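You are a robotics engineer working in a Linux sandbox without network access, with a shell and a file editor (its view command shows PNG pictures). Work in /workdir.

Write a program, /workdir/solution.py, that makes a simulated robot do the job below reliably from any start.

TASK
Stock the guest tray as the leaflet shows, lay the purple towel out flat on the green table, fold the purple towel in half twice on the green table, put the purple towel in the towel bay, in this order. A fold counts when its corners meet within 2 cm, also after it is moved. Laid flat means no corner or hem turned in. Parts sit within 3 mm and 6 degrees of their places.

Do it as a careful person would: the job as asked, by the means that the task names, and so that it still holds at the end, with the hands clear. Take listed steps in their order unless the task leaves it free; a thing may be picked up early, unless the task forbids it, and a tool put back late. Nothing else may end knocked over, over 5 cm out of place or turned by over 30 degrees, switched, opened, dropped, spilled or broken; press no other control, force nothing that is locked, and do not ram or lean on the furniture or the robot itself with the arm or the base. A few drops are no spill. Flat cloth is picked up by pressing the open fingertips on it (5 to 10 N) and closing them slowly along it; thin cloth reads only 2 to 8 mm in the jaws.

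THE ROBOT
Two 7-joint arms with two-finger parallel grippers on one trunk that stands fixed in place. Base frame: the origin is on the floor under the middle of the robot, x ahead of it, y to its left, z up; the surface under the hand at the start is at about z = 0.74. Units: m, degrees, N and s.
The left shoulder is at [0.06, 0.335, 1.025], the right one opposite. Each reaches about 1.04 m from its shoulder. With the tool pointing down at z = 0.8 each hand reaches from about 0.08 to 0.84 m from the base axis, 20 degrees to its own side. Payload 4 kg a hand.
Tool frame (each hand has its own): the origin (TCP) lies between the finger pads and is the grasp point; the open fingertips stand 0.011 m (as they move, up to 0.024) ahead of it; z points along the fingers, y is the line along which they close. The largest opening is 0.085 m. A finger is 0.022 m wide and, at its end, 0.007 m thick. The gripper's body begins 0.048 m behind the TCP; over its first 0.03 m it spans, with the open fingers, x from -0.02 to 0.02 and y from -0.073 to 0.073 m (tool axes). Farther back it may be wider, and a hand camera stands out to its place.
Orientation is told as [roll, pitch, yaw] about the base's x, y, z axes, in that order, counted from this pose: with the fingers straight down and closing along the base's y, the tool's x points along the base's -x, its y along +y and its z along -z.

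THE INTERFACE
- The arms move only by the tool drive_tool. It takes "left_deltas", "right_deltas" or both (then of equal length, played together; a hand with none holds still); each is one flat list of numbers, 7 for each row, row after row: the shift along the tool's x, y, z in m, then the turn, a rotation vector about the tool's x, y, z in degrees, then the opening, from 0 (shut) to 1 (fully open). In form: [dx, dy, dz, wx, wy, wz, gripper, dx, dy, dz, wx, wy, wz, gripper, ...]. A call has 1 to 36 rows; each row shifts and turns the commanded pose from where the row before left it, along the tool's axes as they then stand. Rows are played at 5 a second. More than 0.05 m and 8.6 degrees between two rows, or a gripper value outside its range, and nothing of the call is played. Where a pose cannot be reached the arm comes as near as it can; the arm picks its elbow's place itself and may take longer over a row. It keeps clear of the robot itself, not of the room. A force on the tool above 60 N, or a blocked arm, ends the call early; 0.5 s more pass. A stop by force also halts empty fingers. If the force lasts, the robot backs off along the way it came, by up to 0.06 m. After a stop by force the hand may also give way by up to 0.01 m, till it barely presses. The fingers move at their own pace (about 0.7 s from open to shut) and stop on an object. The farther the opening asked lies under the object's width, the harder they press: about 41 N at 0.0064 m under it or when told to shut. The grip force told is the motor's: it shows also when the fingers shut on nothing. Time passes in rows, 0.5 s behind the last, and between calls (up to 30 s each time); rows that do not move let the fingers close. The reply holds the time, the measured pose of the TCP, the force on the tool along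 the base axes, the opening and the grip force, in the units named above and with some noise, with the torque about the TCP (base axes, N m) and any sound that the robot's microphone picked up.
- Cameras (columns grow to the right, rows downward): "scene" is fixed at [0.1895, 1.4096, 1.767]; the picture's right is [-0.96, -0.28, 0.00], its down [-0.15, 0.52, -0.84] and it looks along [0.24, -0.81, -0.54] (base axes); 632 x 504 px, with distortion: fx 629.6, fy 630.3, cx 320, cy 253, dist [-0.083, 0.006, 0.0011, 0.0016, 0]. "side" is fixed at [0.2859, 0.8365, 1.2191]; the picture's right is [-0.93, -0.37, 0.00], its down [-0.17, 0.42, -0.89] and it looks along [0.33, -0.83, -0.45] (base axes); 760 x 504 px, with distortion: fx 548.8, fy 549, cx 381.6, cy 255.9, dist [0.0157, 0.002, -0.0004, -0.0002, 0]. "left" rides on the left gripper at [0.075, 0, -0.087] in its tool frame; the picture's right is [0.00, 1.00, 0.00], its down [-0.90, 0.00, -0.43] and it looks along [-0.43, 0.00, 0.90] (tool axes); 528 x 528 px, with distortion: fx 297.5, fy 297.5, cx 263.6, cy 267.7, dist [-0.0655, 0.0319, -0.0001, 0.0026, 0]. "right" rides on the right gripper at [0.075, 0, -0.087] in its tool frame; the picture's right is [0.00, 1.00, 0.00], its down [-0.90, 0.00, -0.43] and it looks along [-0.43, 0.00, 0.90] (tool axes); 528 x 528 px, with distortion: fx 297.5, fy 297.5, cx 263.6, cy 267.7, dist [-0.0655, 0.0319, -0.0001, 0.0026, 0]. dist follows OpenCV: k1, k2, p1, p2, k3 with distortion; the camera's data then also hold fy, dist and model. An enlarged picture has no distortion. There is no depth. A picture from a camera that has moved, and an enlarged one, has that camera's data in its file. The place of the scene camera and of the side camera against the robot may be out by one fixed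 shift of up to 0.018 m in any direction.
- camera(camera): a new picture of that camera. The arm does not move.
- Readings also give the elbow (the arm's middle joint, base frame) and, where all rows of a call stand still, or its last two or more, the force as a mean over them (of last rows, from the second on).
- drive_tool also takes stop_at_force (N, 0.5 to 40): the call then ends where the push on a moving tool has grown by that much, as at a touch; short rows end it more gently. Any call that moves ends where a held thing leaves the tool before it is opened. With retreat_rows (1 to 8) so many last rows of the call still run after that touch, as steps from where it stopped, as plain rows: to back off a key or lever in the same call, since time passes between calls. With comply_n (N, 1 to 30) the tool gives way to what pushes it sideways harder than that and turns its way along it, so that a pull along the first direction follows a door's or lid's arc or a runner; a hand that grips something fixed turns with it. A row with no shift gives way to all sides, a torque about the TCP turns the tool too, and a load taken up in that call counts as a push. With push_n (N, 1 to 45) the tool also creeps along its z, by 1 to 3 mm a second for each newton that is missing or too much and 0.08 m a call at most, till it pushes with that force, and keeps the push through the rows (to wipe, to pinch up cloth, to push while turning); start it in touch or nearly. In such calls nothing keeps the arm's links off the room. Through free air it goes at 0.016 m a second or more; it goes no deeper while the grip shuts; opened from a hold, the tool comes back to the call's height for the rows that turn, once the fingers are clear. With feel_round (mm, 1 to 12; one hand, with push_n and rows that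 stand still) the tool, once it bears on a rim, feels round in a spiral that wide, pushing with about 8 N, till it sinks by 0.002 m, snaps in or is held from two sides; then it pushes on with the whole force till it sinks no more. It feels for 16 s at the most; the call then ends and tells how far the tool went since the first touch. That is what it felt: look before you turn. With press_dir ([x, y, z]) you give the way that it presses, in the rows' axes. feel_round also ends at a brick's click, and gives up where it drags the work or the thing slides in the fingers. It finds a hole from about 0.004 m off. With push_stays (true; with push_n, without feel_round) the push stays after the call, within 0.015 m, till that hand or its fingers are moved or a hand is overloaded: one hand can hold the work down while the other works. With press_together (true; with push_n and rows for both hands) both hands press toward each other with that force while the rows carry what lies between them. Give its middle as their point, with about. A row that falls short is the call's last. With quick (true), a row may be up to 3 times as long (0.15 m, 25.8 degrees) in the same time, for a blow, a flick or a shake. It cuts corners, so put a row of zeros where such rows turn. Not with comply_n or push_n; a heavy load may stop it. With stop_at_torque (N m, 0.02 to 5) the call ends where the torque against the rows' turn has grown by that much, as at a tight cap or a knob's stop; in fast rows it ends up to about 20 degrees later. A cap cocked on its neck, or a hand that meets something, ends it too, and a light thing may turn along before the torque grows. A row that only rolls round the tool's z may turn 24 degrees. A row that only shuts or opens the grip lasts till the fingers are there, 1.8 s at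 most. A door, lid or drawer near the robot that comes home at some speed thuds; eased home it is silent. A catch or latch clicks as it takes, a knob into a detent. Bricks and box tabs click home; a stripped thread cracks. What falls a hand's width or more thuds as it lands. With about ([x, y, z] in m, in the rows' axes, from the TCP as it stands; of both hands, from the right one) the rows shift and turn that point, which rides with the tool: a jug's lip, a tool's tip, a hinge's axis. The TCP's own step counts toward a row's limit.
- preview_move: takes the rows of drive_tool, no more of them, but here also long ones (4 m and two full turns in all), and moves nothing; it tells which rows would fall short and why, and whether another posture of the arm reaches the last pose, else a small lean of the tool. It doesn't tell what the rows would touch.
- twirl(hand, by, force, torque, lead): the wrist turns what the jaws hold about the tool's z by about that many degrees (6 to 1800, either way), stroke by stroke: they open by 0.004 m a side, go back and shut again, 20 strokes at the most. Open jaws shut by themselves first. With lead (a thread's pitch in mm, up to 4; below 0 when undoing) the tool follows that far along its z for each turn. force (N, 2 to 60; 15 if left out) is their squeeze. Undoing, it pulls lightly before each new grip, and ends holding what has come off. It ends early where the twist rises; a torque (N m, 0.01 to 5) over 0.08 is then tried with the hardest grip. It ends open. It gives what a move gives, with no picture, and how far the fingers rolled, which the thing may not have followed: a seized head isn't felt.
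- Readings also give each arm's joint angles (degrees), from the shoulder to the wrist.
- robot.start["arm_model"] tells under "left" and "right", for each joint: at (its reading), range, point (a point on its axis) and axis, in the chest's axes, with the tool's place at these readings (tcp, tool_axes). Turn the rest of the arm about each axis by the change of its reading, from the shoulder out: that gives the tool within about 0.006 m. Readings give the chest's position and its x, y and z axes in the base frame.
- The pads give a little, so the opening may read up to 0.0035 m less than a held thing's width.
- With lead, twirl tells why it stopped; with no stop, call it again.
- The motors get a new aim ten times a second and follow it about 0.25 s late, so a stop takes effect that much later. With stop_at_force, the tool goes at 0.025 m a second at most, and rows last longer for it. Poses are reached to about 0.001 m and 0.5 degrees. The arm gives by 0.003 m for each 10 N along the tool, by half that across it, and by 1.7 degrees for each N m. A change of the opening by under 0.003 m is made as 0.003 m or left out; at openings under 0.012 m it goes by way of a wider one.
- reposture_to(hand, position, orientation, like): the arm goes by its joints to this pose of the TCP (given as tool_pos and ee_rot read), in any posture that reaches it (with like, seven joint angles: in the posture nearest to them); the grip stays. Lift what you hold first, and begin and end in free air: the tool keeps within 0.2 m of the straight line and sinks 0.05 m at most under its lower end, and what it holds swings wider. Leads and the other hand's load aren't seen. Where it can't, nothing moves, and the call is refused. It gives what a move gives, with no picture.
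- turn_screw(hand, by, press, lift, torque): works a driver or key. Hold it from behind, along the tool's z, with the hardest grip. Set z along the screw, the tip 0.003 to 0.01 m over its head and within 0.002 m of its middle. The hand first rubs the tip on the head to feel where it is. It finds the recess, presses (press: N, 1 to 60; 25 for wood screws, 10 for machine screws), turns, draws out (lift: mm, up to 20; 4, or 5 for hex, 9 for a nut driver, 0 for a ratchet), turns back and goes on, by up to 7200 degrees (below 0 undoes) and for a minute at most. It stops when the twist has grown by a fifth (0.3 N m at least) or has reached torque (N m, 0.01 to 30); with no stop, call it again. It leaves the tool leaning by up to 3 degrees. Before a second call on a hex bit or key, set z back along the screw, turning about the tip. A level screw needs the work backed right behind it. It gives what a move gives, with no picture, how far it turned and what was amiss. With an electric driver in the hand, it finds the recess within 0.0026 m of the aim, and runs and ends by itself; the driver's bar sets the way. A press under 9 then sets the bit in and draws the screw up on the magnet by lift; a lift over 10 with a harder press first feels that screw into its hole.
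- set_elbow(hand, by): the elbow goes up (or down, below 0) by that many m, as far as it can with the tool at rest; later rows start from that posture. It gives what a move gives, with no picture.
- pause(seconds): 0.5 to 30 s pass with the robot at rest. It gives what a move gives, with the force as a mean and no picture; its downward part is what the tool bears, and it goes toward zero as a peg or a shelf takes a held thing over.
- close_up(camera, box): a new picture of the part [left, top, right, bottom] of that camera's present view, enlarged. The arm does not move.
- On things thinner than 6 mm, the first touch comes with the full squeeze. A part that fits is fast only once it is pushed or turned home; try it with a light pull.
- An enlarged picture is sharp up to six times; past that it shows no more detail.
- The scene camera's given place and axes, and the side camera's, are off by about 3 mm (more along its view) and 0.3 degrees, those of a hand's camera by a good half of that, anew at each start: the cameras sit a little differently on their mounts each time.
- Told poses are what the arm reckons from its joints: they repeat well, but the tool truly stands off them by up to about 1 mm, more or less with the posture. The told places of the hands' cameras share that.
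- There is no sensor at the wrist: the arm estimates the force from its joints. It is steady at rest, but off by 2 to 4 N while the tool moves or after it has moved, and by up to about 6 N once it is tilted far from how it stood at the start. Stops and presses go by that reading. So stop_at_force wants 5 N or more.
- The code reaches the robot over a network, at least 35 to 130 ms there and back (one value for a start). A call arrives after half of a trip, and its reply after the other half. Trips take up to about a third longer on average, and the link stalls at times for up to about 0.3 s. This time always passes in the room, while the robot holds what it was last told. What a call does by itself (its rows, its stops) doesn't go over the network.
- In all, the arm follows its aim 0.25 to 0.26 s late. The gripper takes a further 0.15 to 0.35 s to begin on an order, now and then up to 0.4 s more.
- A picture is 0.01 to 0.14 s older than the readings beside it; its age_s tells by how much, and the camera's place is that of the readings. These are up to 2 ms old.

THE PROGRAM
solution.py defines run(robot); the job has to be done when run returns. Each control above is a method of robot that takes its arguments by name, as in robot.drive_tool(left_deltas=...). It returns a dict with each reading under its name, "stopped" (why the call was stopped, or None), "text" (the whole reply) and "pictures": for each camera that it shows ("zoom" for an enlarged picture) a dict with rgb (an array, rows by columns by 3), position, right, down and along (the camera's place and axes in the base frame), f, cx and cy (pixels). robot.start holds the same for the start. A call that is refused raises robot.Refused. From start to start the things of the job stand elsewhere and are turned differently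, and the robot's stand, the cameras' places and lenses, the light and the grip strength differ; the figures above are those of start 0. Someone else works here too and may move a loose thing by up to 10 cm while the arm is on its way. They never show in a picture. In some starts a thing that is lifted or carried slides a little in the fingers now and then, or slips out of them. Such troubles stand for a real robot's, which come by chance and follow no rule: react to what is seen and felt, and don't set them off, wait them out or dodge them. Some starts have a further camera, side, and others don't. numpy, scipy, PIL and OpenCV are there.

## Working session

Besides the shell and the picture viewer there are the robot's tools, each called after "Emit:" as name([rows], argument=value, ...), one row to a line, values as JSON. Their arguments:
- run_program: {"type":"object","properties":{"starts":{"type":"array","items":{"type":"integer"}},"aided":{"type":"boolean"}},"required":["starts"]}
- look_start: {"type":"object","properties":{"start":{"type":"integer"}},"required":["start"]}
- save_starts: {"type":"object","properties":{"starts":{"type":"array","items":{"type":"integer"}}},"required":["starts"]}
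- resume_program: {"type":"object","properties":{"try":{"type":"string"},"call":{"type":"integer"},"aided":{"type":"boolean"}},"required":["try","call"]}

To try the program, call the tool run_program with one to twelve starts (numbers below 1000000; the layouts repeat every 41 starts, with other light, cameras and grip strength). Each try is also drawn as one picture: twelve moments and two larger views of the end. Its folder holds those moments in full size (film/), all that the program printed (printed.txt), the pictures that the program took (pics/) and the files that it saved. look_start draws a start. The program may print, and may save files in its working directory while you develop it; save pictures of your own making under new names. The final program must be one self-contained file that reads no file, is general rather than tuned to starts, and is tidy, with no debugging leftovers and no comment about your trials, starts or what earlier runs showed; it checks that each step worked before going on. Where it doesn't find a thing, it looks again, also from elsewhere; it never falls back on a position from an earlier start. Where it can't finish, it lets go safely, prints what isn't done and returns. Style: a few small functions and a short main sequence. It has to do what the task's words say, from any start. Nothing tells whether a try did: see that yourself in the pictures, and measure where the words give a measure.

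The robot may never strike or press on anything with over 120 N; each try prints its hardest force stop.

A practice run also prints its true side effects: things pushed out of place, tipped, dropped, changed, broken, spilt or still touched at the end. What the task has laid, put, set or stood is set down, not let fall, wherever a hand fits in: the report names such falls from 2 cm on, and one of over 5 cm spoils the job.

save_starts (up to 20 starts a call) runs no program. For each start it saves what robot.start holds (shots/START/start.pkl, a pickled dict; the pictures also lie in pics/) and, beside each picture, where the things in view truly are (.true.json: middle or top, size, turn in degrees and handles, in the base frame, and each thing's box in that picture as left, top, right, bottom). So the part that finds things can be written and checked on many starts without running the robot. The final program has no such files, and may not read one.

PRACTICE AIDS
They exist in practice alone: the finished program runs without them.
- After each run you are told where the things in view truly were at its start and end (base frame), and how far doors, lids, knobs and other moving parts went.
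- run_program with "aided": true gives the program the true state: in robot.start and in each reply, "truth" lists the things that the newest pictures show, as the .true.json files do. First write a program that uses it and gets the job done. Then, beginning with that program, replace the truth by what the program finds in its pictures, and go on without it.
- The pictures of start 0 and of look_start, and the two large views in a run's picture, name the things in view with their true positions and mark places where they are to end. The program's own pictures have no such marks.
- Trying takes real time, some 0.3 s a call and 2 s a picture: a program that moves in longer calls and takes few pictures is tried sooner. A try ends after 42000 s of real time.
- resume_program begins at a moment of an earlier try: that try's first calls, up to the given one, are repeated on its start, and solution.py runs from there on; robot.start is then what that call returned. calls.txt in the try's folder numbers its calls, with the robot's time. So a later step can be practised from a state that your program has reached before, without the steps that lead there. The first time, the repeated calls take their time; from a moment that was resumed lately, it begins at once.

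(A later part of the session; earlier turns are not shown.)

```bash
cd /workdir; cat src/e_scene.py src/f_planning.py
```

```text
# ---------------------------------------------------------------- the scene

@dataclass(eq=False)
class Thing:
    name: str
    shape: Shape
    frame: np.ndarray = None  # where it was last seen
    lost: bool = True

    @property
    def middle(self):
        return place(self.frame, self.shape.middle)

    def covers(self, points):
        """Whether points lie within its footprint."""
        if self.frame is None:
            return np.zeros(points.shape[:-1], bool)
        return (abs(place(inverse(self.frame), points)) < self.shape.size / 2)[..., :2].all(-1)


@dataclass(eq=False)
class Part(Thing):
    seat: tuple = None  # where it belongs, in the tray's frame (mm)
    rim: float = TRAY_TOP  # the height at which it enters its seat (mm)
    pinch: float = 0  # how high above its foot the fingertips end (mm)
    width: float = None  # what the jaws close on, if it is round (mm)
    seated: bool = False
    fell_at: np.ndarray = None  # where it slipped out of the fingers
    missed_at: tuple = ()  # where it seemed to be, but was not to be had

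    @property
    def depth(self):
        """How far it goes into its seat."""
        return (self.rim - self.seat[2]) / 1000

    def missed(self, why):
        """Note that it is not to be had where it seemed to be."""
        self.lost, self.missed_at = True, (*self.missed_at, self.middle)
        return Trouble(why)


def parts_in_order():
    """The leaflet's steps."""
    return [Part('cup', CUP, seat=(*CUP_HOLE, 14), pinch=52, width=56),
            Part('lid', LID, seat=(*CUP_HOLE, 83), rim=89, pinch=15.5, width=15),
            *[Part('toothbrush box', BOX, seat=(*slot, 5), pinch=126) for slot in BOX_SLOTS],
            Part('soap dish', DISH, seat=(*DISH_RECESS, 21), pinch=9),
            Part('soap', SOAP, seat=(*DISH_RECESS, 24), rim=39, pinch=16),
            Part('shampoo', BLUE_BOTTLE, seat=(*BOTTLE_HOLES[0], 5), pinch=50, width=30),
            Part('body wash', PINK_BOTTLE, seat=(*BOTTLE_HOLES[1], 5), pinch=50, width=30)]


def attitudes(shape):
    """(odds, rotations, height of the floor) for the ways in which a part may stand, lie or lean, likeliest first."""
    ways = [(1, [np.eye(3)]), (0.9, shape.sides), (0.75, [turn(X, 180)])]
    ways += [(0.75, [turn(axis, tilt) for axis in ((Y, X) if shape.symmetry else (Y,))]) for tilt in (35, 60, 120)]
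    floors = [(1, 0.005), (0.95, 0.025), (0.85, 0.015)]
    return sorted([(odds * less, tips, floor) for odds, tips in ways for less, floor in floors], key=by_score, reverse=True)


LOOKOUTS = [((0.41, 0.14), (0.41, -0.2)), ((0.61, 0.28), (0.63, -0.36)), ((0.45, 0.38), (0.48, -0.52))]
PARKING = {'left': (0.45, 0.38), 'right': (0.48, -0.52)}
TOUR_SHIFTS = [(0, 0), (0, -0.03), (0.02, -0.08), (-0.03, 0.07)]
LEVEL = (20, 20, 1, 0.2, 0.2, 5)
LOOSE = (10, 10, 4, 8, 8, 15)


class Scene:
    """What the hand cameras have shown of the table and the things on it."""

    def __init__(self, arms):
        self.arms = arms
        self.tray, self.board, self.leaflet = Thing('tray', TRAY), Thing('board', BOARD), Thing('leaflet', LEAFLET)
        self.parts = parts_in_order()
        self.holders = []
        self.mounts, self.balances = {}, {}
        self.table = self.bare = self.towel = np.zeros(GRID.shape[:2], bool)
        self.tours, self.hem = 0, None

    def shoot(self, hand):
        picture = self.arms.call('camera', camera=hand.name)['pictures'][hand.name]
        hand.resume()
        return picture, hand.aim, min(hand.reading('width'), JAWS)

    def look(self, hand):
        return View(*self.shoot(hand), self.mounts[hand], self.balances[hand])

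    def lookout(self, hand, spot, height=1.1):
        """A pose from which the hand's camera looks out over the table."""
        point = np.array([*spot, height])
        return tool_pose(point, heading(point - hand.shoulder) + 30 * hand.side)

    def tour(self):
        """Pictures from all lookouts, taken from somewhat other places on each tour."""
        shift = TOUR_SHIFTS[self.tours % len(TOUR_SHIFTS)]
        self.tours += 1
        shots = {hand: [] for hand in self.arms.hands}
        for spots in LOOKOUTS:
            for hand, spot in sorted(zip(self.arms.hands, spots), key=lambda pair: pair[0].side * pair[0].aim[1, 3]):
                travel(self, hand, self.lookout(hand, np.add(spot, shift)), JAWS).play()
            for hand in self.arms.hands:
                shots[hand].append(self.shoot(hand))
        return shots

    def settle_in(self):
        """Take a known posture, calibrate both cameras and find everything."""
        for hand, spot in zip(self.arms.hands, LOOKOUTS[0]):
            hand.reposture(self.lookout(hand, spot))
        shots = self.tour()
        for hand, taken in shots.items():
            self.mounts[hand] = camera_mount(taken)
            table = np.median([View(*shot, self.mounts[hand]).table_colour() for shot in taken], axis=0)
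            self.balances[hand] = np.array([0.6, 0.75, 0.66]) / table
        self.survey(shots)
        self.holders = [Thing('holder', HOLDER, part.frame) for part in self.parts if part.shape is BOX and not part.lost]

    def survey(self, shots):
        """Find everything in the pictures of a tour."""
        views = [View(*shot, self.mounts[hand], self.balances[hand]) for hand in shots for shot in shots[hand]]
        self.map_table(views)
        for thing in (self.tray, self.board):
            self.update(thing, views)
        if self.leaflet.lost:
            self.find_leaflet(views)
        for part in sorted(self.parts, key=lambda part: part.lost):
            if part.seated:
                part.frame = pose(self.seat(part)[:3, 3], part.frame[:3, :3])
            else:
                self.update(part, views)

    def seat(self, part):
        return self.tray.frame @ pose(np.array(part.seat) / 1000)

    @property
    def bay(self):
        return self.tray.frame @ pose(np.array([*BAY, 5]) / 1000)

    def map_table(self, views):
        """Renew, where these views show it, the maps of the table top, its bare parts and the towel."""
        seen = np.any([view.sees(GRID) for view in views], axis=0)
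        green = overhead(views, [view.coloured(TABLE_COLOUR) for view in views], GRID) > 0.3
        purple = overhead(views, [view.coloured(TOWEL_COLOUR) for view in views], GRID + 0.01 * Z) > 0.4
        if not self.table.any():
            self.table = cv2.fillConvexPoly(np.uint8(self.table), cv2.convexHull(cv2.findNonZero(np.uint8(largest(green)))), 1) > 0
        self.bare = np.where(seen, green, self.bare) & self.table
        self.towel = largest(np.where(seen, purple, self.towel) & self.table)

    def find_leaflet(self, views):
        """Its foot is the longest edge of a large white patch that faces the robot."""
        white = overhead(views, [view.coloured(LEAFLET.colour) for view in views], GRID) > 0.5
        patch = largest(ndimage.binary_closing(white & self.table & (GRID[..., 0] > 0.55), iterations=2))
        if patch.sum() * CELL ** 2 > 0.01:
            corners = polygon(patch)
            sides = [(a, b) for a, b in zip(corners, np.roll(corners, -1, axis=0)) if abs(heading(b - a) + 90) < 40]
            for a, b in sorted(sides, key=lambda side: distance(*side))[-1:]:
                guess = pose((a + b) / 2, turn(Z, heading(b - a))) @ pose(Y * LEAFLET.size[1] / 2)
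                self.leaflet.frame, self.leaflet.lost = match(LEAFLET, [guess], views, 0.04, LEVEL)[1], False

    def others(self, part):
        """The parts that this one must not be taken for."""
        return [other for other in self.parts if other is not part and not other.lost and {other.shape, part.shape} != {DISH, SOAP}]

    def sightings(self, thing, views):
        """Matches for the tray or the board: first where it was, then farther off."""
        shape = thing.shape
        if thing.frame is None:
            yield max(search(shape, views, self.table, np.eye(3), TABLE, LEVEL, 3), key=by_score, default=(0, None))
        else:
            views = [view.without(part for part in self.parts if part.seated) for view in views]
            yield match(shape, [thing.frame], views, 0.01, LEVEL)
            yield match(shape, rocked(shape, thing.frame, np.outer(range(-45, 46, 5), Z)), views, 0.13, LEVEL)

    def whereabouts(self, part):
        """For each cell of the table, how readily the part is believed to be there (0 to 1)."""
        odds = ndimage.binary_dilation(self.table, iterations=3) & ~self.leaflet.covers(GRID)
        odds = odds & (np.minimum(*(away_from(hand.shoulder) for hand in self.arms.hands)) < 0.88)
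        if part.fell_at is not None:
            odds = odds * (0.75 + 0.25 / (1 + (away_from(part.fell_at) / 0.22) ** 4))
        for spot in part.missed_at:
            odds = odds * np.where(away_from(spot) < 0.03, 0.88, 1)
        return np.float32(odds)

    def find_part(self, part, views):
        """The best match for a part. Its score favours the place where the part was, and the likelier attitudes."""
        shape, others, zone = part.shape, self.others(part), self.whereabouts(part)
        shun = [other.middle for other in others]

        def weighed(score, frame):
            return frame is not None and score * on_grid(zone, place(frame, shape.middle)[None])[0], frame

        best = 0, None
        if not part.lost:
            score, frame = match(shape.lit(part.frame), [part.frame], views, 0.012, LOOSE, shun)
            best = score * (1.25 if score > 0.55 else 1), frame
        if shape is LID and part.fell_at is not None:
            score, frame = match(shape, [self.seat(part) @ pose(Z * rise) for rise in (0, 0.005)], views, 0.015, LOOSE)
            best = max(best, weighed(0.9 * score * (score > 0.62), frame), key=by_score)
        views = [view.without(others) for view in views]
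        for odds, tips, floor in attitudes(shape):
            if best[0] < min(SURE, 0.82 * odds):
                found = zip(*(search(shape, views, zone ** 4, tip, TABLE + floor, LOOSE, 8, shun) for tip in tips))
                score, frame = best_of(max((weighed(*each) for each in rivals), key=by_score) for rivals in found)
                best = max(best, (odds * score, frame), key=by_score)
        return best

    def update(self, thing, views):
        """Find a thing in these views. One that is out of their sight stays as it was known."""
        if thing.frame is not None and not thing.lost:
            points = place(thing.frame, thing.shape.points)
            if max(view.sees(points).mean() for view in views) < 0.7:
                return
        score, frame = self.find_part(thing, views) if isinstance(thing, Part) else best_of(self.sightings(thing, views))
        note('update', thing.name, round(score, 2), frame is not None and show(frame))  #dev
        thing.lost = score < LIKELY
        if not thing.lost:
            thing.frame = by_print(frame, views) if thing.shape is BOX and lies(frame) else frame


def largest(mask):
    labels, count = ndimage.label(ndimage.binary_opening(mask))
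    return labels == 1 + np.argmax(np.bincount(labels.ravel(), minlength=2)[1:])


def polygon(mask, tolerance=0.008):
    """The corners of the convex outline of a patch of the table's grid, counterclockwise."""
    hull = cv2.convexHull(np.float32(GRID[mask][:, :2]))
    return np.insert(np.float64(cv2.approxPolyDP(hull, tolerance, True)[:, 0]), 2, TABLE, axis=1)

# ---------------------------------------------------------------- planning

BACK_OFF = 0.065
PICK_ROOM, PUT_ROOM = 0.016, 0.009  # how much wider than a part the jaws open
APART = 0.21  # how far a working hand keeps from the parked one
LEANS = sorted(range(-165, 181, 15), key=abs)
RIGHTING = pose(0.023 * X, turn(Y, 60)) @ pose(-0.023 * X)  # a lid that is let go leaning like this tips onto its foot


@lru_cache(maxsize=None)
def hand_points(millimetres):
    """Points all over the gripper's surface at this opening."""
    points = []
    for low, high in hand_blocks(millimetres / 1000):
        spacing = 0.007 if high[2] > -0.02 else 0.014
        grid = np.array(list(itertools.product(*(np.linspace(a, b, 2 + int((b - a) / spacing)) for a, b in zip(low, high)))))
        points.append(grid[(np.isclose(grid, low) | np.isclose(grid, high)).any(1)])
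    return np.vstack(points)


def backed(tool, by=BACK_OFF):
    return tool @ pose(-Z * by)


def at_least(tool, height):
    return moved(tool, Z * max(0, height - tool[2, 3]))


class Obstacles:
    """Everything known to be in a hand's way, as boxes and upright cylinders."""

    def __init__(self, scene, but=None, towel=False):
        self.blocks = [(pose((0, 0, -0.5)), np.array([0.17, 0.6, 0.4]), 0)]  # the robot's own stand
        for thing in [scene.tray, scene.board, scene.leaflet, *scene.holders, *scene.parts]:
            if thing.frame is not None and thing is not but:
                for block in thing.shape.blocks or thing.shape.solids:
                    half = np.ptp(block, axis=0) / 2
                    self.add(thing.frame @ pose(block.min(0) + half), half, 0 if thing.shape.symmetry else half[0])
        if towel and scene.towel.any():
            middle, size, yaw = cv2.minAreaRect(np.float32(GRID[scene.towel][:, :2]))
            self.add(pose((*middle, TABLE), turn(Z, yaw)), np.array([size[0] / 2, size[1] / 2, 0.04]), 0.02)

    def add(self, frame, half, corner):
        self.blocks.append((inverse(frame), half, corner))

    def gaps(self, points):
        """How near the points come to the table and to each block."""
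        middle = (points.min(0) + points.max(0)) / 2
        radius = distance(points.max(0), middle)
        gaps = [points[:, 2].min() - TABLE]
        for into, half, corner in self.blocks:
            if np.linalg.norm(np.maximum(abs(place(into, middle)) - half, 0)) < radius + 0.03:
                x, y, z = (abs(place(into, points)) - half + (corner, corner, 0)).T
                side = np.hypot(np.maximum(x, 0), np.maximum(y, 0)) - corner
                gaps.append(np.hypot(np.maximum(side, 0), np.maximum(z, 0)).min())
        return np.array(gaps)


def routes(hand, goal):
    """The corners of ways to a pose: straight ones and then ones that swing aside, the lowest first."""
    aside = np.cross(Z, unit(flat(goal[:3, 3] - hand.aim[:3, 3])))
    for detour, height in itertools.product((0, 0.1, -0.1), np.arange(min(hand.aim[2, 3], goal[2, 3]), 1.16, 0.015)):
        over = at_least(goal, height)
        via = moved(over, detour * aside)
        if not detour or keeps_its_side(hand, via):
            yield [within_reach(hand, corner) for corner in (at_least(hand.aim, height), via, over, goal)]


def travel(scene, hand, goal, opening=None):
    """Queue a move to a pose, by the first route that passes everything."""
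    obstacles = Obstacles(scene, but=hand.load, towel=True)
    points = hand_points(round(1000 * max(hand.opening, opening or 0)))
    if hand.load:
        load = hand.load.shape
        points = np.vstack([points, place(hand.held, load.points[::3]), place(hand.held, (load.points[::3] + load.middle) / 2)])

    def gap(tool):
        return min(obstacles.gaps(place(tool, points)).min(), hand.posture(tool)[1] - 0.24)

    def passes(route, margin):
        start, yaw = hand.aim, hand.yaw
        for corner, need in zip(route, (min(margin, gap(start)) - 0.003, margin, margin, min(margin, gap(goal)) - 0.003)):
            way, yaw = hand.path(start, yaw, corner, 0.02)
            if any(gap(tool) < need for tool in way):
                return False
            start = corner
        return True

    clear = (route for margin in (0.018, 0.006) for route in routes(hand, goal) if passes(route, margin))
    route = next(clear, None) or [within_reach(hand, corner) for corner in (at_least(hand.aim, 1.15), at_least(goal, 1.15), goal)]
    if len(route) < 4 or not passes(route, 0.018) or not np.allclose(route[1], route[2]): note('ROUTE', hand.name, len(route), [mm(c[:3, 3]) for c in route], round(gap(hand.aim), 3), round(gap(goal), 3))  #dev
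    for corner in route:
        if not np.allclose(corner, hand.aim, atol=1e-5):
            hand.go(corner, opening, 0.025 if hand.load else 0.045).step(hand.aim)
    return hand


def within_reach(hand, tool):
    """The pose, drawn in toward the shoulder if the arm is too short for it."""
    while hand.posture(tool)[1] > 0.73:
        tool = moved(tool, 0.003 * unit(flat(hand.shoulder - backed(tool, WRIST_TO_TOOL)[:3, 3])))
    return tool


def keeps_its_side(hand, tool):
    ends = place(tool, [0 * Z, -WRIST_TO_TOOL * Z])
    return (hand.side * (ends[:, 1] - PARKING[hand.other.name][1])).min() > APART


def park(scene, hand):
    spot = scene.lookout(hand, PARKING[hand.name])
    if not np.allclose(hand.aim, spot, atol=0.02):
        travel(scene, hand, spot, JAWS)
    hand.arrive()


@dataclass
class Plan:
    """A way to move a part: the tool's pose in the part's frame, and the part's pose at the end."""
    cost: float
    hand: Hand
    grip: np.ndarray
    width: float
    goal: np.ndarray


def cheapest(plans):
    return min(plans, key=lambda plan: plan.cost, default=None)


def grips(part, lean):
    """(tool pose in the part's frame, width) for each direction in which the jaws can close on it."""
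    sine, cosine, middle = abs(np.sin(np.radians(lean))), np.cos(np.radians(lean)), part.shape.middle
    tips = middle + (Z * (part.pinch + 8 * sine) / 1000 - middle) * cosine
    for angle in range(0, 360, 90 if part.shape.symmetry else 15):
        width = part.width / 1000 if part.width else part.shape.size[1 - angle // 90 % 2]
        past_axis = (min(width, 0.056) - 0.015) / 4 * sine ** 2
        if part.shape is LID and abs(lean) > 60:  # by its rim instead of its knob
            tips, width, past_axis = 0.0075 * Z, LID.size[0], 0.008
        yield backed(pose(tips, turn(Z, angle) @ turn(Y, lean) @ DOWN), tip_ahead(width) - past_axis), width


def standing(shape, start, spot, step):
    """The poses in which a part that comes from this pose can be let go, so that it stands on a spot."""
    lean = RIGHTING if shape is LID and tilt_of(start) > 60 else np.eye(4)
    return [pose(spot, turn(Z, yaw)) @ lean for yaw in range(0, 360, step)]


def settled(shape, frame):
    """Where a part comes to rest that is let go in this pose."""
    return frame @ inverse(RIGHTING) if shape is LID and 45 < tilt_of(frame) < 75 else frame


class Planner:
    """Chooses how to take hold of one part, so that the hand is clear both there and at the goal."""

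    def __init__(self, scene, part):
        self.scene, self.part, self.costs = scene, part, {}
        self.obstacles = Obstacles(scene, but=part)

    def cost(self, hand, tool, width, room):
        key = hand, width, room, (np.round(tool, 3) + 0.0).tobytes()
        if key not in self.costs:
            self.costs[key] = np.inf
            if tool[2, 2] < -0.45 and keeps_its_side(hand, tool) and hand.reaches(tool) and hand.reaches(backed(tool)):
                opened = hand_points(round(1000 * min(width + room, JAWS)))
                points = [place(backed(tool, by), opened) for by in (0, 0.03, BACK_OFF)]
                gaps = self.obstacles.gaps(np.vstack(points + [place(tool, hand_points(round(1000 * width)))]))
                if gaps.min() > 0.0008:
                    _, span, _, _, winding = hand.posture(tool)
                    self.costs[key] = (2 * np.square(np.maximum(1 - gaps / 0.015, 0)).sum()
                                       + max(abs(winding) - 150, 0) / 30 + max(span - 0.69, 0) * 10)
        return self.costs[key]

    def viewing(self, tool, goal):
        """What it costs if the camera at this pose has a poor view of the seat and the tray."""
        camera, hole = place(tool, CAMERA_MOUNT) + Z * self.part.depth, goal[:3, 3] + Z * self.part.depth
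        hidden = self.obstacles.gaps(np.linspace(camera, hole, 30)[:-6]).min() < 0.009
        off_axis = angle_between(tool[:3, :3] @ CAMERA_AXIS, hole - camera)
        return (2.5 * hidden + max(off_axis - 20, 0) / 3
                + angle_between(flat(tool[:3, 0]), flat(self.scene.tray.middle - hole)) / 90)

    def plans(self, hand, start, goals, seating=False):
        """The possible plans to take the part from a pose to one of the goals."""
        found = []
        for lean in LEANS:
            if found and cheapest(found).cost < abs(lean) / 15 + 1.5:
                break
            for grip, width in grips(self.part, lean):
                pick = start @ grip
                if abs(pick[2, 1]) > 0.4 or np.isinf(self.cost(hand, pick, width, PICK_ROOM)):
                    continue
                yaw = hand.unwound(pick)
                cost = (self.cost(hand, pick, width, PICK_ROOM) + abs(lean) / 20 + abs(yaw - hand.yaw) / 500
                        + 2 * abs(pick[2, 1]) + max(angle_between(pick[:3, 2], -Z) - 45, 0) / 20)
                for goal in goals:
                    put = goal @ grip
                    total = cost + self.cost(hand, put, width, PUT_ROOM)
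                    if np.isfinite(total):
                        total += abs(hand.unwound(put) - yaw) / 400 + (self.viewing(put, goal) if seating else 0)
                        found.append(Plan(total, hand, grip, width, goal))
        return found

    def to_seat(self, start):
        """The best plan for the right hand to take the part from this pose to its seat, if any."""
        seat, shape = self.scene.seat(self.part), self.part.shape
        goals = [seat @ pose(rotation=turn(Z, spin)) for spin in range(0, 360, 360 if shape.label else shape.symmetry or 15)]
        return cheapest(self.plans(self.scene.arms.right, start, goals, seating=True))

    def to_relay(self):
        """The best plan to stand the part where the right hand can take it on from, if any."""
        shape = self.part.shape
        for spot, hand in itertools.product(relay_spots(self.scene, self.part), self.scene.arms.hands):
            goals = standing(shape, self.part.frame, spot, 15)
            plans = self.plans(hand, self.part.frame, goals)
            best = [cheapest(plan for plan in plans if plan.goal is goal) for goal in goals]
            best = sorted(filter(None, best), key=lambda plan: plan.cost)[:24 if shape.label else 12 if shape.symmetry else 1]
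            options = [(plan.cost + onward.cost, plan) for plan in best if (onward := self.to_seat(settled(shape, plan.goal)))]
            if options:
                return min(options, key=by_score)[1]
        return None

    def to_turn_over(self):
        """The best plan to lay an awkward part down on its side, turned so that it can be stood up, if any."""
        hands, shape = self.scene.arms.hands, self.part.shape
        for spot in relay_spots(self.scene, self.part):
            upright = standing(shape, pose(spot, shape.sides[0]), spot, 45)
            options = []
            for yaw, tip in itertools.product(range(0, 360, 30), shape.sides):
                goals = [resting(shape, turn(Z, yaw) @ tip @ turn(Z, roll), spot, TABLE)
                         for roll in range(0, 360, 180 if shape.symmetry else 30)]
                there = cheapest(plan for hand in hands for plan in self.plans(hand, self.part.frame, goals))
                onward = there and cheapest(plan for hand in hands for plan in self.plans(hand, there.goal, upright))
                options += [(there.cost + onward.cost, there)] if onward else []
            if options:
                return min(options, key=by_score)[1]
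        return None


def relay_spots(scene, part):
    """Bare spots of the table that both hands reach, the roomiest first."""
    on_table = place(part.frame, part.shape.points)[:, 2].min() < TABLE + 0.003
    bare = scene.bare | (away_from(part.middle) < 0.04) & scene.table & ~scene.towel & on_table
    bare &= ~scene.tray.covers(GRID) & ~scene.board.covers(GRID)
    for other in scene.parts:
        if other is not part and other.frame is not None:
            bare &= away_from(other.middle) > 0.04
    room = ndimage.distance_transform_edt(ndimage.binary_closing(bare, iterations=2)) * CELL
    worth = np.minimum(room, 0.055) + 0.3 * np.minimum(ndimage.distance_transform_edt(scene.table) * CELL, 0.15)
    worth -= 0.04 * abs(GRID[..., 1] - (scene.tray.middle[1] + 0.42)) + 0.1 * np.maximum(GRID[..., 0] - 0.5, 0)
    for hand in scene.arms.hands:
        worth -= np.maximum(away_from(hand.shoulder) - 0.66, 0) + np.maximum(0.33 - away_from(hand.shoulder), 0)
    worth[(room < 0.035) | (GRID[..., 1] > PARKING['left'][1] - APART - 0.02)] = -1
    for _ in range(3):
        spot = GRID[np.unravel_index(worth.argmax(), worth.shape)]
        if worth.max() > -1:
            yield spot
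        worth[away_from(spot) < 0.06] = -1
```

```bash
cd /workdir; cat src/g_parts.py; cat dev/mkvar.py
```

```text
# ---------------------------------------------------------------- stocking the tray

NUDGES = np.array([(0, 0, 0), (0, 0, 0), (1, 0, 0), (0, 1, 0), (-1, 0, 0), (0, -1, 0), (1, -1, 0), (-1, 1, 0), (1, 1, 0), (-1, -1, 0)]) * 0.0007
CORNER_FIRST = [(-3, 4, 12), (-3, -2, 12), (3, -2.5, 12), (3, -5, 11), (2, -8, 6), (0, -11, 0)]  # outward, up (mm), lean


def tidied(part, frame):
    """A fitted pose made exact where the part plainly stands level. A round part keeps its spin, or is given one."""
    rotation = frame[:3, :3]
    if not part.shape.symmetry and 45 < tilt_of(frame) < 160:
        rotation = turn(Z, heading(rotation[:, 2])) @ turn(Y, tilt_of(frame))
    elif not part.shape.symmetry:
        rotation = turn(swing(part.frame[:3, 2], rotation[:, 2])) @ part.frame[:3, :3]
    if tilt_of(frame) < 3:
        rotation = turn(swing(rotation[:, 2], Z)) @ rotation
    return pose(place(frame, part.shape.middle), rotation) @ pose(-part.shape.middle)


def hollowness(shape, frame, view):
    """Above zero if the view shows a rim where the shape has one, below if it shows a closed face there."""
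    points, normals, on_rim = outline(shape, frame, view)
    seen = on_rim & view.sees(points)
    return nearest_edges(view, view.project(points[seen]), normals[seen], seen[seen], 2)[1].mean() - 0.23 if seen.any() else 0


def either_way_up(scene, part, view):
    """The fit of the part near where it was, end for end if that matches better."""
    shape, fits = part.shape.bare(), []
    ends = (0,) if part.shape in (BOX, SOAP) else (0, 180)
    for guess, end in zip(rocked(shape, part.frame, np.outer(ends, part.frame[:3, 1])), ends):
        yawed = rocked(shape, guess, np.outer((0, -12, 12, -24, 24) if tilt_of(part.frame) > 45 else (0,), Z))
        score, frame = match(shape, yawed, [view], 0.012, LOOSE, [other.middle for other in scene.others(part)])
        fits.append((score + hollowness(shape, frame, view) - 0.03 * bool(end), score, frame))
    note('close', part.name, [np.round(f[:2], 2).tolist() for f in fits], show(max(fits, key=by_score)[2]))  #dev
    return max(fits, key=by_score)[1:]


def close_look(scene, hand, part, tool, opening):
    """Hover at a pose and fit the part from there. One that rests on the table or board is fitted as just that."""
    park(scene, hand.other)
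    travel(scene, hand, tool, min(opening, JAWS)).arrive()
    view, shape = scene.look(hand), part.shape.bare()
    score, frame = either_way_up(scene, part, view)
    middle = place(frame, shape.middle)
    floor = TABLE + (BOARD.size[2] if scene.board.covers(middle) else 0)
    rolls = (0, 90) if shape.symmetry and lies(frame) else (0,)
    levels = [resting(shape, levelled(frame[:3, :3] @ turn(Z, roll)), middle, floor) for roll in rolls]
    level_score, level = match(shape, levels, [view], 0.008, (5, 5, 0.1, 0.1, 0.1, 10))
    note('  level', round(level_score, 2), show(level), truly(scene, part, level))  #dev
    if level_score > score - 0.06:
        score, frame = level_score, level
    keep(view, part.name + '_close', [(part.shape, frame)])  #dev
    if score < (SURE if shape.label else 0.5):
        raise part.missed(f'the {part.name} is no longer where it was')
    part.frame = tidied(part, frame)
    return view


def find_label(scene, hand, part):
    """Look at a standing bottle from one side after another; tells whether its label has been seen."""
    misfit = np.zeros(360)
    for _ in range(4):
        planner = Planner(scene, part)
        tools = [part.frame @ grip for grip, width in grips(part, 0)
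                 if np.isfinite(planner.cost(hand, part.frame @ grip, width, PICK_ROOM))]
        if not tools:
            break
        tool = min(tools, key=lambda tool: abs(angle_between(tool[:3, 0], -part.frame[:3, 1]) - 35))
        view = close_look(scene, hand, part, backed(tool), part.shape.size[0] + PICK_ROOM)
        if tilt_of(part.frame) > 1:
            break
        misfit += label_misfit(part.shape, part.frame[:3, 3], view)
        part.frame = pose(part.frame[:3, 3], turn(Z, misfit.argmin()))
        note('label', show(part.frame), truly(scene, part, part.frame))  #dev
        if angle_between(flat(view.position - part.middle), -part.frame[:3, 1]) < 80:
            return True
    return False


def squeeze(hand, part, width):
    """Close on a part no harder than it takes: a toothbrush box would be crushed by jaws that shut."""
    hand.grip(width - (0.0045 if part.shape is BOX else 0.0028))
    if hand.reading('grip_force') < 9:
        hand.grip(hand.opening - 0.0032)
    if abs(hand.reading('width') - width) > 0.004 or not hand.holds():
        raise Trouble(f'the fingers missed the {part.name}')


def pick(scene, part, plan, replan):
    """Hover over the part, look again, take hold of it and queue the lift."""
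    hand = plan.hand
    for _ in range(3):
        hover = backed(part.frame @ plan.grip)
        expected = part.frame
        close_look(scene, hand, part, hover, plan.width + PICK_ROOM)
        if angle_between(expected[:3, 2], part.frame[:3, 2]) > 45:
            raise Trouble(f'the {part.name} lies the other way round')
        if np.isinf(Planner(scene, part).cost(hand, part.frame @ plan.grip, plan.width, PICK_ROOM)):
            plan = replan()
        if plan is None or plan.hand is not hand:
            raise Trouble(f'the {part.name} lies otherwise than it seemed')
        error = inverse(hover) @ backed(part.frame @ plan.grip)
        if np.linalg.norm(error[:3, 3]) < 0.03 and np.linalg.norm(rotvec(error[:3, :3])) < 25:
            break
    grasp = part.frame @ plan.grip
    hand.go(backed(grasp, BACK_OFF - 0.015), min(plan.width + PICK_ROOM, JAWS), 0.015).play()
    if hand.go(grasp, stride=0.005).play(stop_at_force=10):
        raise Trouble(f'the fingers met something over the {part.name}')
    squeeze(hand.go(grasp), part, plan.width)
    note('grip', part.name, plan.width, hand.reading('width'), hand.reading('grip_force'), rel(hand.measured(), grasp, grasp[:3, :3]), hand.reading('joint angles'))  #dev
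    error = inverse(hand.aim) @ grasp  # the jaws make up for the rest of the arm's error
    hand.load, hand.held = part, pose(error[:3, 3] * (1, 0, 1), turn(Y, rotvec(error[:3, :3])[1])) @ inverse(plan.grip)
    part.seated, part.fell_at, part.missed_at = False, None, ()
    DEV['fresh'] = True  #dev
    hand.shift(0.024 * (part.frame[:3, 2] if tilt_of(part.frame) < 20 else Z), stride=0.012)
    return plan


def look_in_hand(hand, view):
    """Find how the held part sits in the jaws: where it was, unless it has clearly slid. Tells whether it was found."""
    tool, shape = hand.aim, hand.load.shape.bare()
    axes, expected = tool[:3, :3], tool @ hand.held
    score, frame = match(shape, [expected], [view], 0.002, (2, 0.6, 0.05, 0.4, 0.4, 0.3), axes=axes)
    slid = [moved(tool @ pose(rotation=turn(Y, angle)) @ hand.held, -Z * drop)
            for angle in range(-15, 16, 3) for drop in np.arange(0, 0.013, 0.002)]
    slid_score, slid_frame = match(shape, slid, [view], 0.003, (2, 0.6, 2, 0.5, 3, 0.5), axes=axes)
    note('in hand', hand.load.name, round(score, 2), rel(frame, expected, axes), '| slid', round(slid_score, 2), rel(slid_frame, expected, axes))  #dev
    note('   exp', truly(None, hand.load, expected), 'fit', truly(None, hand.load, frame)[9:27], 'slid', truly(None, hand.load, slid_frame)[9:27])  #dev
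    if slid_score > score + 0.08 + 0.008 * angle_between(slid_frame[:3, 2], frame[:3, 2]):
        note('SLID')  #dev
        score, frame = slid_score, slid_frame
    if score > 0.35:
        hand.held = inverse(tool) @ frame
    hand.load.frame = tool @ hand.held
    return score > 0.35


def lower(hand, goal, force=7, beyond=0.008):
    """Go down until the held part bears on something; tells how far above the goal it ended."""
    hand.go(moved(goal, -beyond * Z), stride=0.002).play(stop_at_force=force)
    return ((hand.aim - goal) @ hand.held)[2, 3]


def release(hand):
    """Open the jaws a little and queue the way back."""
    hand.load.frame = hand.aim @ hand.held
    hand.load = None
    hand.grip(hand.reading('width') + PUT_ROOM)
    hand.go(backed(hand.aim), stride=0.022)


def set_down(scene, hand, goal):
    """Carry the held part to a pose on the table and leave it there."""
    part = hand.load
    travel(scene, hand, moved(goal @ inverse(hand.held), 0.022 * Z)).arrive()
    view = scene.look(hand)
    keep(view, part.name + '_relay', [(part.shape, hand.aim @ hand.held)])  #dev
    look_in_hand(hand, view)
    tool = goal @ inverse(hand.held)
    hand.go(moved(tool, 0.008 * Z), stride=0.007).play()
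    above = lower(hand, tool, beyond=tool[2, 3] - TABLE)
    note('set down', round(above * 1000, 1), hand.reading('force'))  #dev
    if above > 0.01:
        raise Trouble(f'something is in the way of the {part.name}')
    release(hand)
    part.frame = settled(part.shape, goal)


def put_aside(scene, hand):
    """Set the held part down on a free spot of the table, upright if the grip allows it."""
    part, grip = hand.load, inverse(hand.held)
    planner = Planner(scene, part)
    for tip, spot in itertools.product([np.eye(3), levelled((hand.aim @ hand.held)[:3, :3])], relay_spots(scene, part)):
        goals = [resting(part.shape, turn(Z, yaw) @ tip, spot, TABLE) for yaw in range(0, 360, 15)]
        costs = [planner.cost(hand, goal @ grip, hand.reading('width'), PUT_ROOM) + abs(hand.unwound(goal @ grip) - hand.yaw) / 400
                 for goal in goals]
        if np.isfinite(min(costs)):
            return set_down(scene, hand.shift(0.025 * Z, stride=0.012), goals[np.argmin(costs)])


def sight_tray(scene, view, spot):
    """Fit the tray anew, so that a spot on its top (mm) is just where this view shows it."""
    rest = view.without(part for part in scene.parts if part.seated or part is scene.arms.right.load)
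    score, frame = match(TRAY, [scene.tray.frame], [rest], 0.01, (5, 5, 0.5, 0.1, 0.1, 2))
    note('tray', round(score, 2), show(frame), 'moved', mm(10 * (frame - scene.tray.frame)[:2, 3]))  #dev
    if score < 0.36 + 20 * distance(frame[:3, 3], scene.tray.frame[:3, 3]):
        raise Trouble('the tray is no longer where it was')
    spot = np.array([*spot, TRAY_TOP]) / 1000
    seen = view.on_level(view.project(place(frame, spot)), TABLE + spot[2])
    scene.tray.frame = pose(seen, turn(Z, heading(frame[:3, 0]))) @ pose(-spot)


def sight_seat(scene, hand):
    """Fit the held part and the tray in one picture, so that they share the camera's errors."""
    view = scene.look(hand)
    found = look_in_hand(hand, view.without(part for part in scene.parts if part.seated and part.shape is hand.load.shape))
    keep(view, hand.load.name + '_seat', [(hand.load.shape, hand.load.frame), (TRAY, scene.tray.frame)])  #dev
    if not found:
        raise Trouble(f'the {hand.load.name} has shifted in the fingers')
    sight_tray(scene, view, hand.load.seat[:2])


def corner_first(scene, hand, home, attempt):
    """Lean a box over its slot, and queue the rest: a corner dips in, slides into the slot's corner, and the box is righted."""
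    part, planner = hand.load, Planner(scene, hand.load)
    ways = []
    for side in (X + Y, X - Y, Y - X, -X - Y):
        corner, mouth = side * part.shape.size / 2, home @ hand.held @ pose(Z * part.depth)
        way = [mouth @ pose(corner + (side * out + Z * up) / 1000, turn(np.cross(Z, side), lean)) @ pose(-corner) @ inverse(hand.held)
               for out, up, lean in CORNER_FIRST]
        ways.append((planner.cost(hand, way[2], hand.reading('width'), 0), way))
    ways = [way for cost, way in sorted(ways, key=by_score) if np.isfinite(cost)] or [[moved(home, Z * (part.depth + 0.003))]]
    note('   corners', len(ways), len(ways[0]))  #dev
    first, *rest = ways[attempt % len(ways)]
    hand.go(first, stride=0.012).play()
    for tool in rest:
        hand.go(tool, stride=0.01)


def seat(scene, hand, spin):
    """Lower the held part into its seat in small steps; where it catches on the rim, look and try again."""
    part = hand.load

    def over(height, nudge=(0, 0, 0)):
        foot = moved(scene.seat(part) @ spin, Z * (part.depth + height) + flat(hand.aim[:3, :3] @ nudge))
        return foot @ inverse(hand.held)

    planned = over(-part.depth)
    travel(scene, hand, over(0.018)).arrive()
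    sight_seat(scene, hand)
    for attempt, nudge in enumerate(NUDGES):
        home = over(-part.depth)
        turned = angle_between(home[:3, 2], planned[:3, 2]) > 4
        if turned and np.isinf(Planner(scene, part).cost(hand, home, hand.reading('width'), PUT_ROOM)):
            raise Trouble(f'the {part.name} has turned in the fingers')
        hand.go(over(0.008), stride=0.006).play()
        sight_seat(scene, hand)
        home = over(-part.depth, nudge)
        if part.shape is BOX:
            corner_first(scene, hand, home, attempt)
        else:
            for height in (0.005, 0.003):
                hand.go(over(height, nudge)).play()
            hand.go(over(0.0015, nudge))
        if fault(part): lower(hand.go(over(0.0015, np.array([0.003, 0, 0]) * DEV['rng'].choice((1, -1)))), over(-part.depth), 9); return release(hand)  #dev
        above = lower(hand, home)
        note('lowered', part.name, round(above * 1000, 1), rel(hand.aim @ hand.held, home @ hand.held, hand.aim[:3, :3]), hand.reading('force'), hand.reading('joint angles'))  #dev
        if 0.0015 < above < 0.7 * part.depth:
            above = lower(hand, home, 11)
            note('  again', round(above * 1000, 1))  #dev
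        if above < -0.0065:
            raise Trouble(f'there is nothing under the {part.name}')
        if above < 0.45 * part.depth:
            return release(hand)
        if above > 0.7 * part.depth and part.shape is not BOX:
            hand.held = inverse(hand.aim) @ moved(hand.aim @ hand.held, Z * (part.depth - above))
        hand.shift(Z * max(0.004, part.depth - above), stride=0.004)
    raise Trouble(f'the {part.name} would not go into its seat')


def check_seated(scene, hand, part):
    """Look from two places whether the part is in its seat, and not perched on the rim or cocked."""
    views, sideways = [scene.look(hand)], hand.aim[:3, 1]
    toward_shoulder = np.sign(sideways @ (hand.shoulder - hand.aim[:3, 3]))
    travel(scene, hand, within_reach(hand, moved(hand.aim, 0.07 * toward_shoulder * sideways + 0.04 * Z))).play()
    views.append(scene.look(hand))
    home = pose(scene.seat(part)[:3, 3], levelled(part.frame[:3, :3]))
    deep = part.depth > 0.01
    shape, cocked = part.shape.bare(above=part.depth * deep), 1 if deep else 4
    score, frame = match(shape, [home], views, 0.003, (2, 2, 0.5, 0.5, 0.5, 3))
    perched = [moved(home, Z * part.depth * share) for share in ((0, 1) if deep else (0, 0.5, 1))]
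    rival = match(shape, perched, views, 0.005, (3, 3, 2, cocked, cocked, 3))
    note('check seated/free', round(score, 2), round(rival[0], 2))  #dev
    if rival[0] > score + 0.06:
        score, frame = rival
    off = place(frame, shape.middle) - place(home, shape.middle)
    note('check', part.name, round(score, 2), mm(off * 10), round(tilt_of(frame), 1), truly(scene, part, frame))  #dev
    for k, view in enumerate(views): keep(view, part.name + '_check%d' % k, [(part.shape, home)])  #dev
    part.seated = score > LIKELY and tilt_of(frame) < 4.5 and np.linalg.norm(flat(off)) < 0.004 and off[2] < 0.4 * part.depth
    part.frame = home if part.seated else frame
    if not part.seated:
        raise Trouble(f'the {part.name} does not sit in its place')


def relay_plan(scene, part):
    planner = Planner(scene, part)
    return planner.to_relay() or (planner.to_turn_over() if tilt_of(part.frame) > 45 else None)


def relay(scene, part):
    """Stand a part where the right hand can take it on from, or lay it so that it can be stood up, or clear a neighbour away."""
    near = [other for other in scene.others(part) if not other.seated and distance(other.middle, part.middle) < 0.12]
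    for each in [part] + sorted(near, key=lambda other: distance(other.middle, part.middle)):
        if plan := relay_plan(scene, each):
            note('relay', each.name, plan.hand.name, round(plan.cost, 2), show(plan.goal), 'grip', show(plan.grip))  #dev
            plan = pick(scene, each, plan, lambda: relay_plan(scene, each))
            return set_down(scene, plan.hand, plan.goal)
    raise part.missed(f'neither hand can get at the {part.name}')


def seating_plan(scene, part):
    """How the right hand can take the part to its seat from where it stands, if it can."""
    part.frame = tidied(part, part.frame)
    if tilt_of(part.frame) > 1 or part.shape.label and not find_label(scene, scene.arms.right, part):
        return None
    return Planner(scene, part).to_seat(part.frame)


def stock(scene, part):
    """Bring one part to its seat: by way of a relay spot, unless the right hand can take it as it stands."""
    for thing in (scene.tray, part):
        if thing.lost:
            raise Trouble(f'the {thing.name} is not to be seen')
    for _ in range(5):
        if plan := seating_plan(scene, part):
            break
        relay(scene, part)
    else:
        raise Trouble(f'the {part.name} could not be stood up')
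    note('seat', part.name, round(plan.cost, 2), 'grip', show(plan.grip))  #dev
    plan = pick(scene, part, plan, lambda: Planner(scene, part).to_seat(part.frame))
    seat(scene, plan.hand, pose(rotation=scene.seat(part)[:3, :3].T @ plan.goal[:3, :3]))
    plan.hand.play()
    check_seated(scene, plan.hand, part)
# mkvar.py 'DEV args' 'base dict' start:'dict args' ...  -> src/y_var.py, then builds
import sys,pickle,os
def mk(dev,base,per):
    keys={s:[round(float(v),4) for v in (lambda d:[*d['left_tool_pos'],*d['right_tool_pos']])(pickle.load(open(f'/workdir/shots/{s}/start.pkl','rb')))] for s in per}
    open('/workdir/src/y_var.py','w').write(f'''DEV.update({dev!r})  #dev
VAR = {base!r}  #dev
def choose(scene):  #dev
    per, keys = {per!r}, {keys!r}  #dev
    here = [*scene.arms.latest['left_tool_pos'], *scene.arms.latest['right_tool_pos']]  #dev
    if per: s = min(keys, key=lambda s: distance(keys[s], here)); VAR.update(per[s]); note('VAR', per[s])  #dev
''')
    os.system('/workdir/build.sh')
TOWEL=dict(only=('towel',), film=(), slips=0, flip=False, faults=0, goon=False, attempts=2)
BASE=dict(inset=0.06,more=0.007,back=0.001,height=0.02,tilt=0,offset=0.01,bite=0.078,shut=0,open=0.06,lead=0.002,skews=(0.018,-0.003))
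```

```bash
cd /workdir; ls runs | tail -70 | tr '\n' ' '; echo; ls runs/044_start161 | head -20
```

```text
042_start18 042_start19 042_start21 042_start22 042_start23 042_start25 042_start29 043_start24 043_start32 043_start37 043_start38 043_start4 043_start5 043_start8 044_start127 044_start128 044_start131 044_start134 044_start155 044_start160 044_start161 045_start0 045_start2 045_start32 045_start38 045_start4 045_start5 045_start8 046_start1 046_start12 046_start14 046_start19 046_start21 046_start6 046_start9 047_start1 047_start12 047_start14 047_start19 047_start21 047_start6 047_start9 048_start1 048_start12 048_start14 048_start19 048_start21 048_start6 048_start9 049_start0 049_start2 049_start32 049_start38 049_start4 049_start5 049_start8 050_start0 050_start14 050_start2 050_start21 050_start4 050_start5 050_start8 051_start10 051_start15 051_start22 051_start24 051_start27 051_start35 051_start39 
calls.txt
film
film.png
pics
printed.txt
solution.py
```

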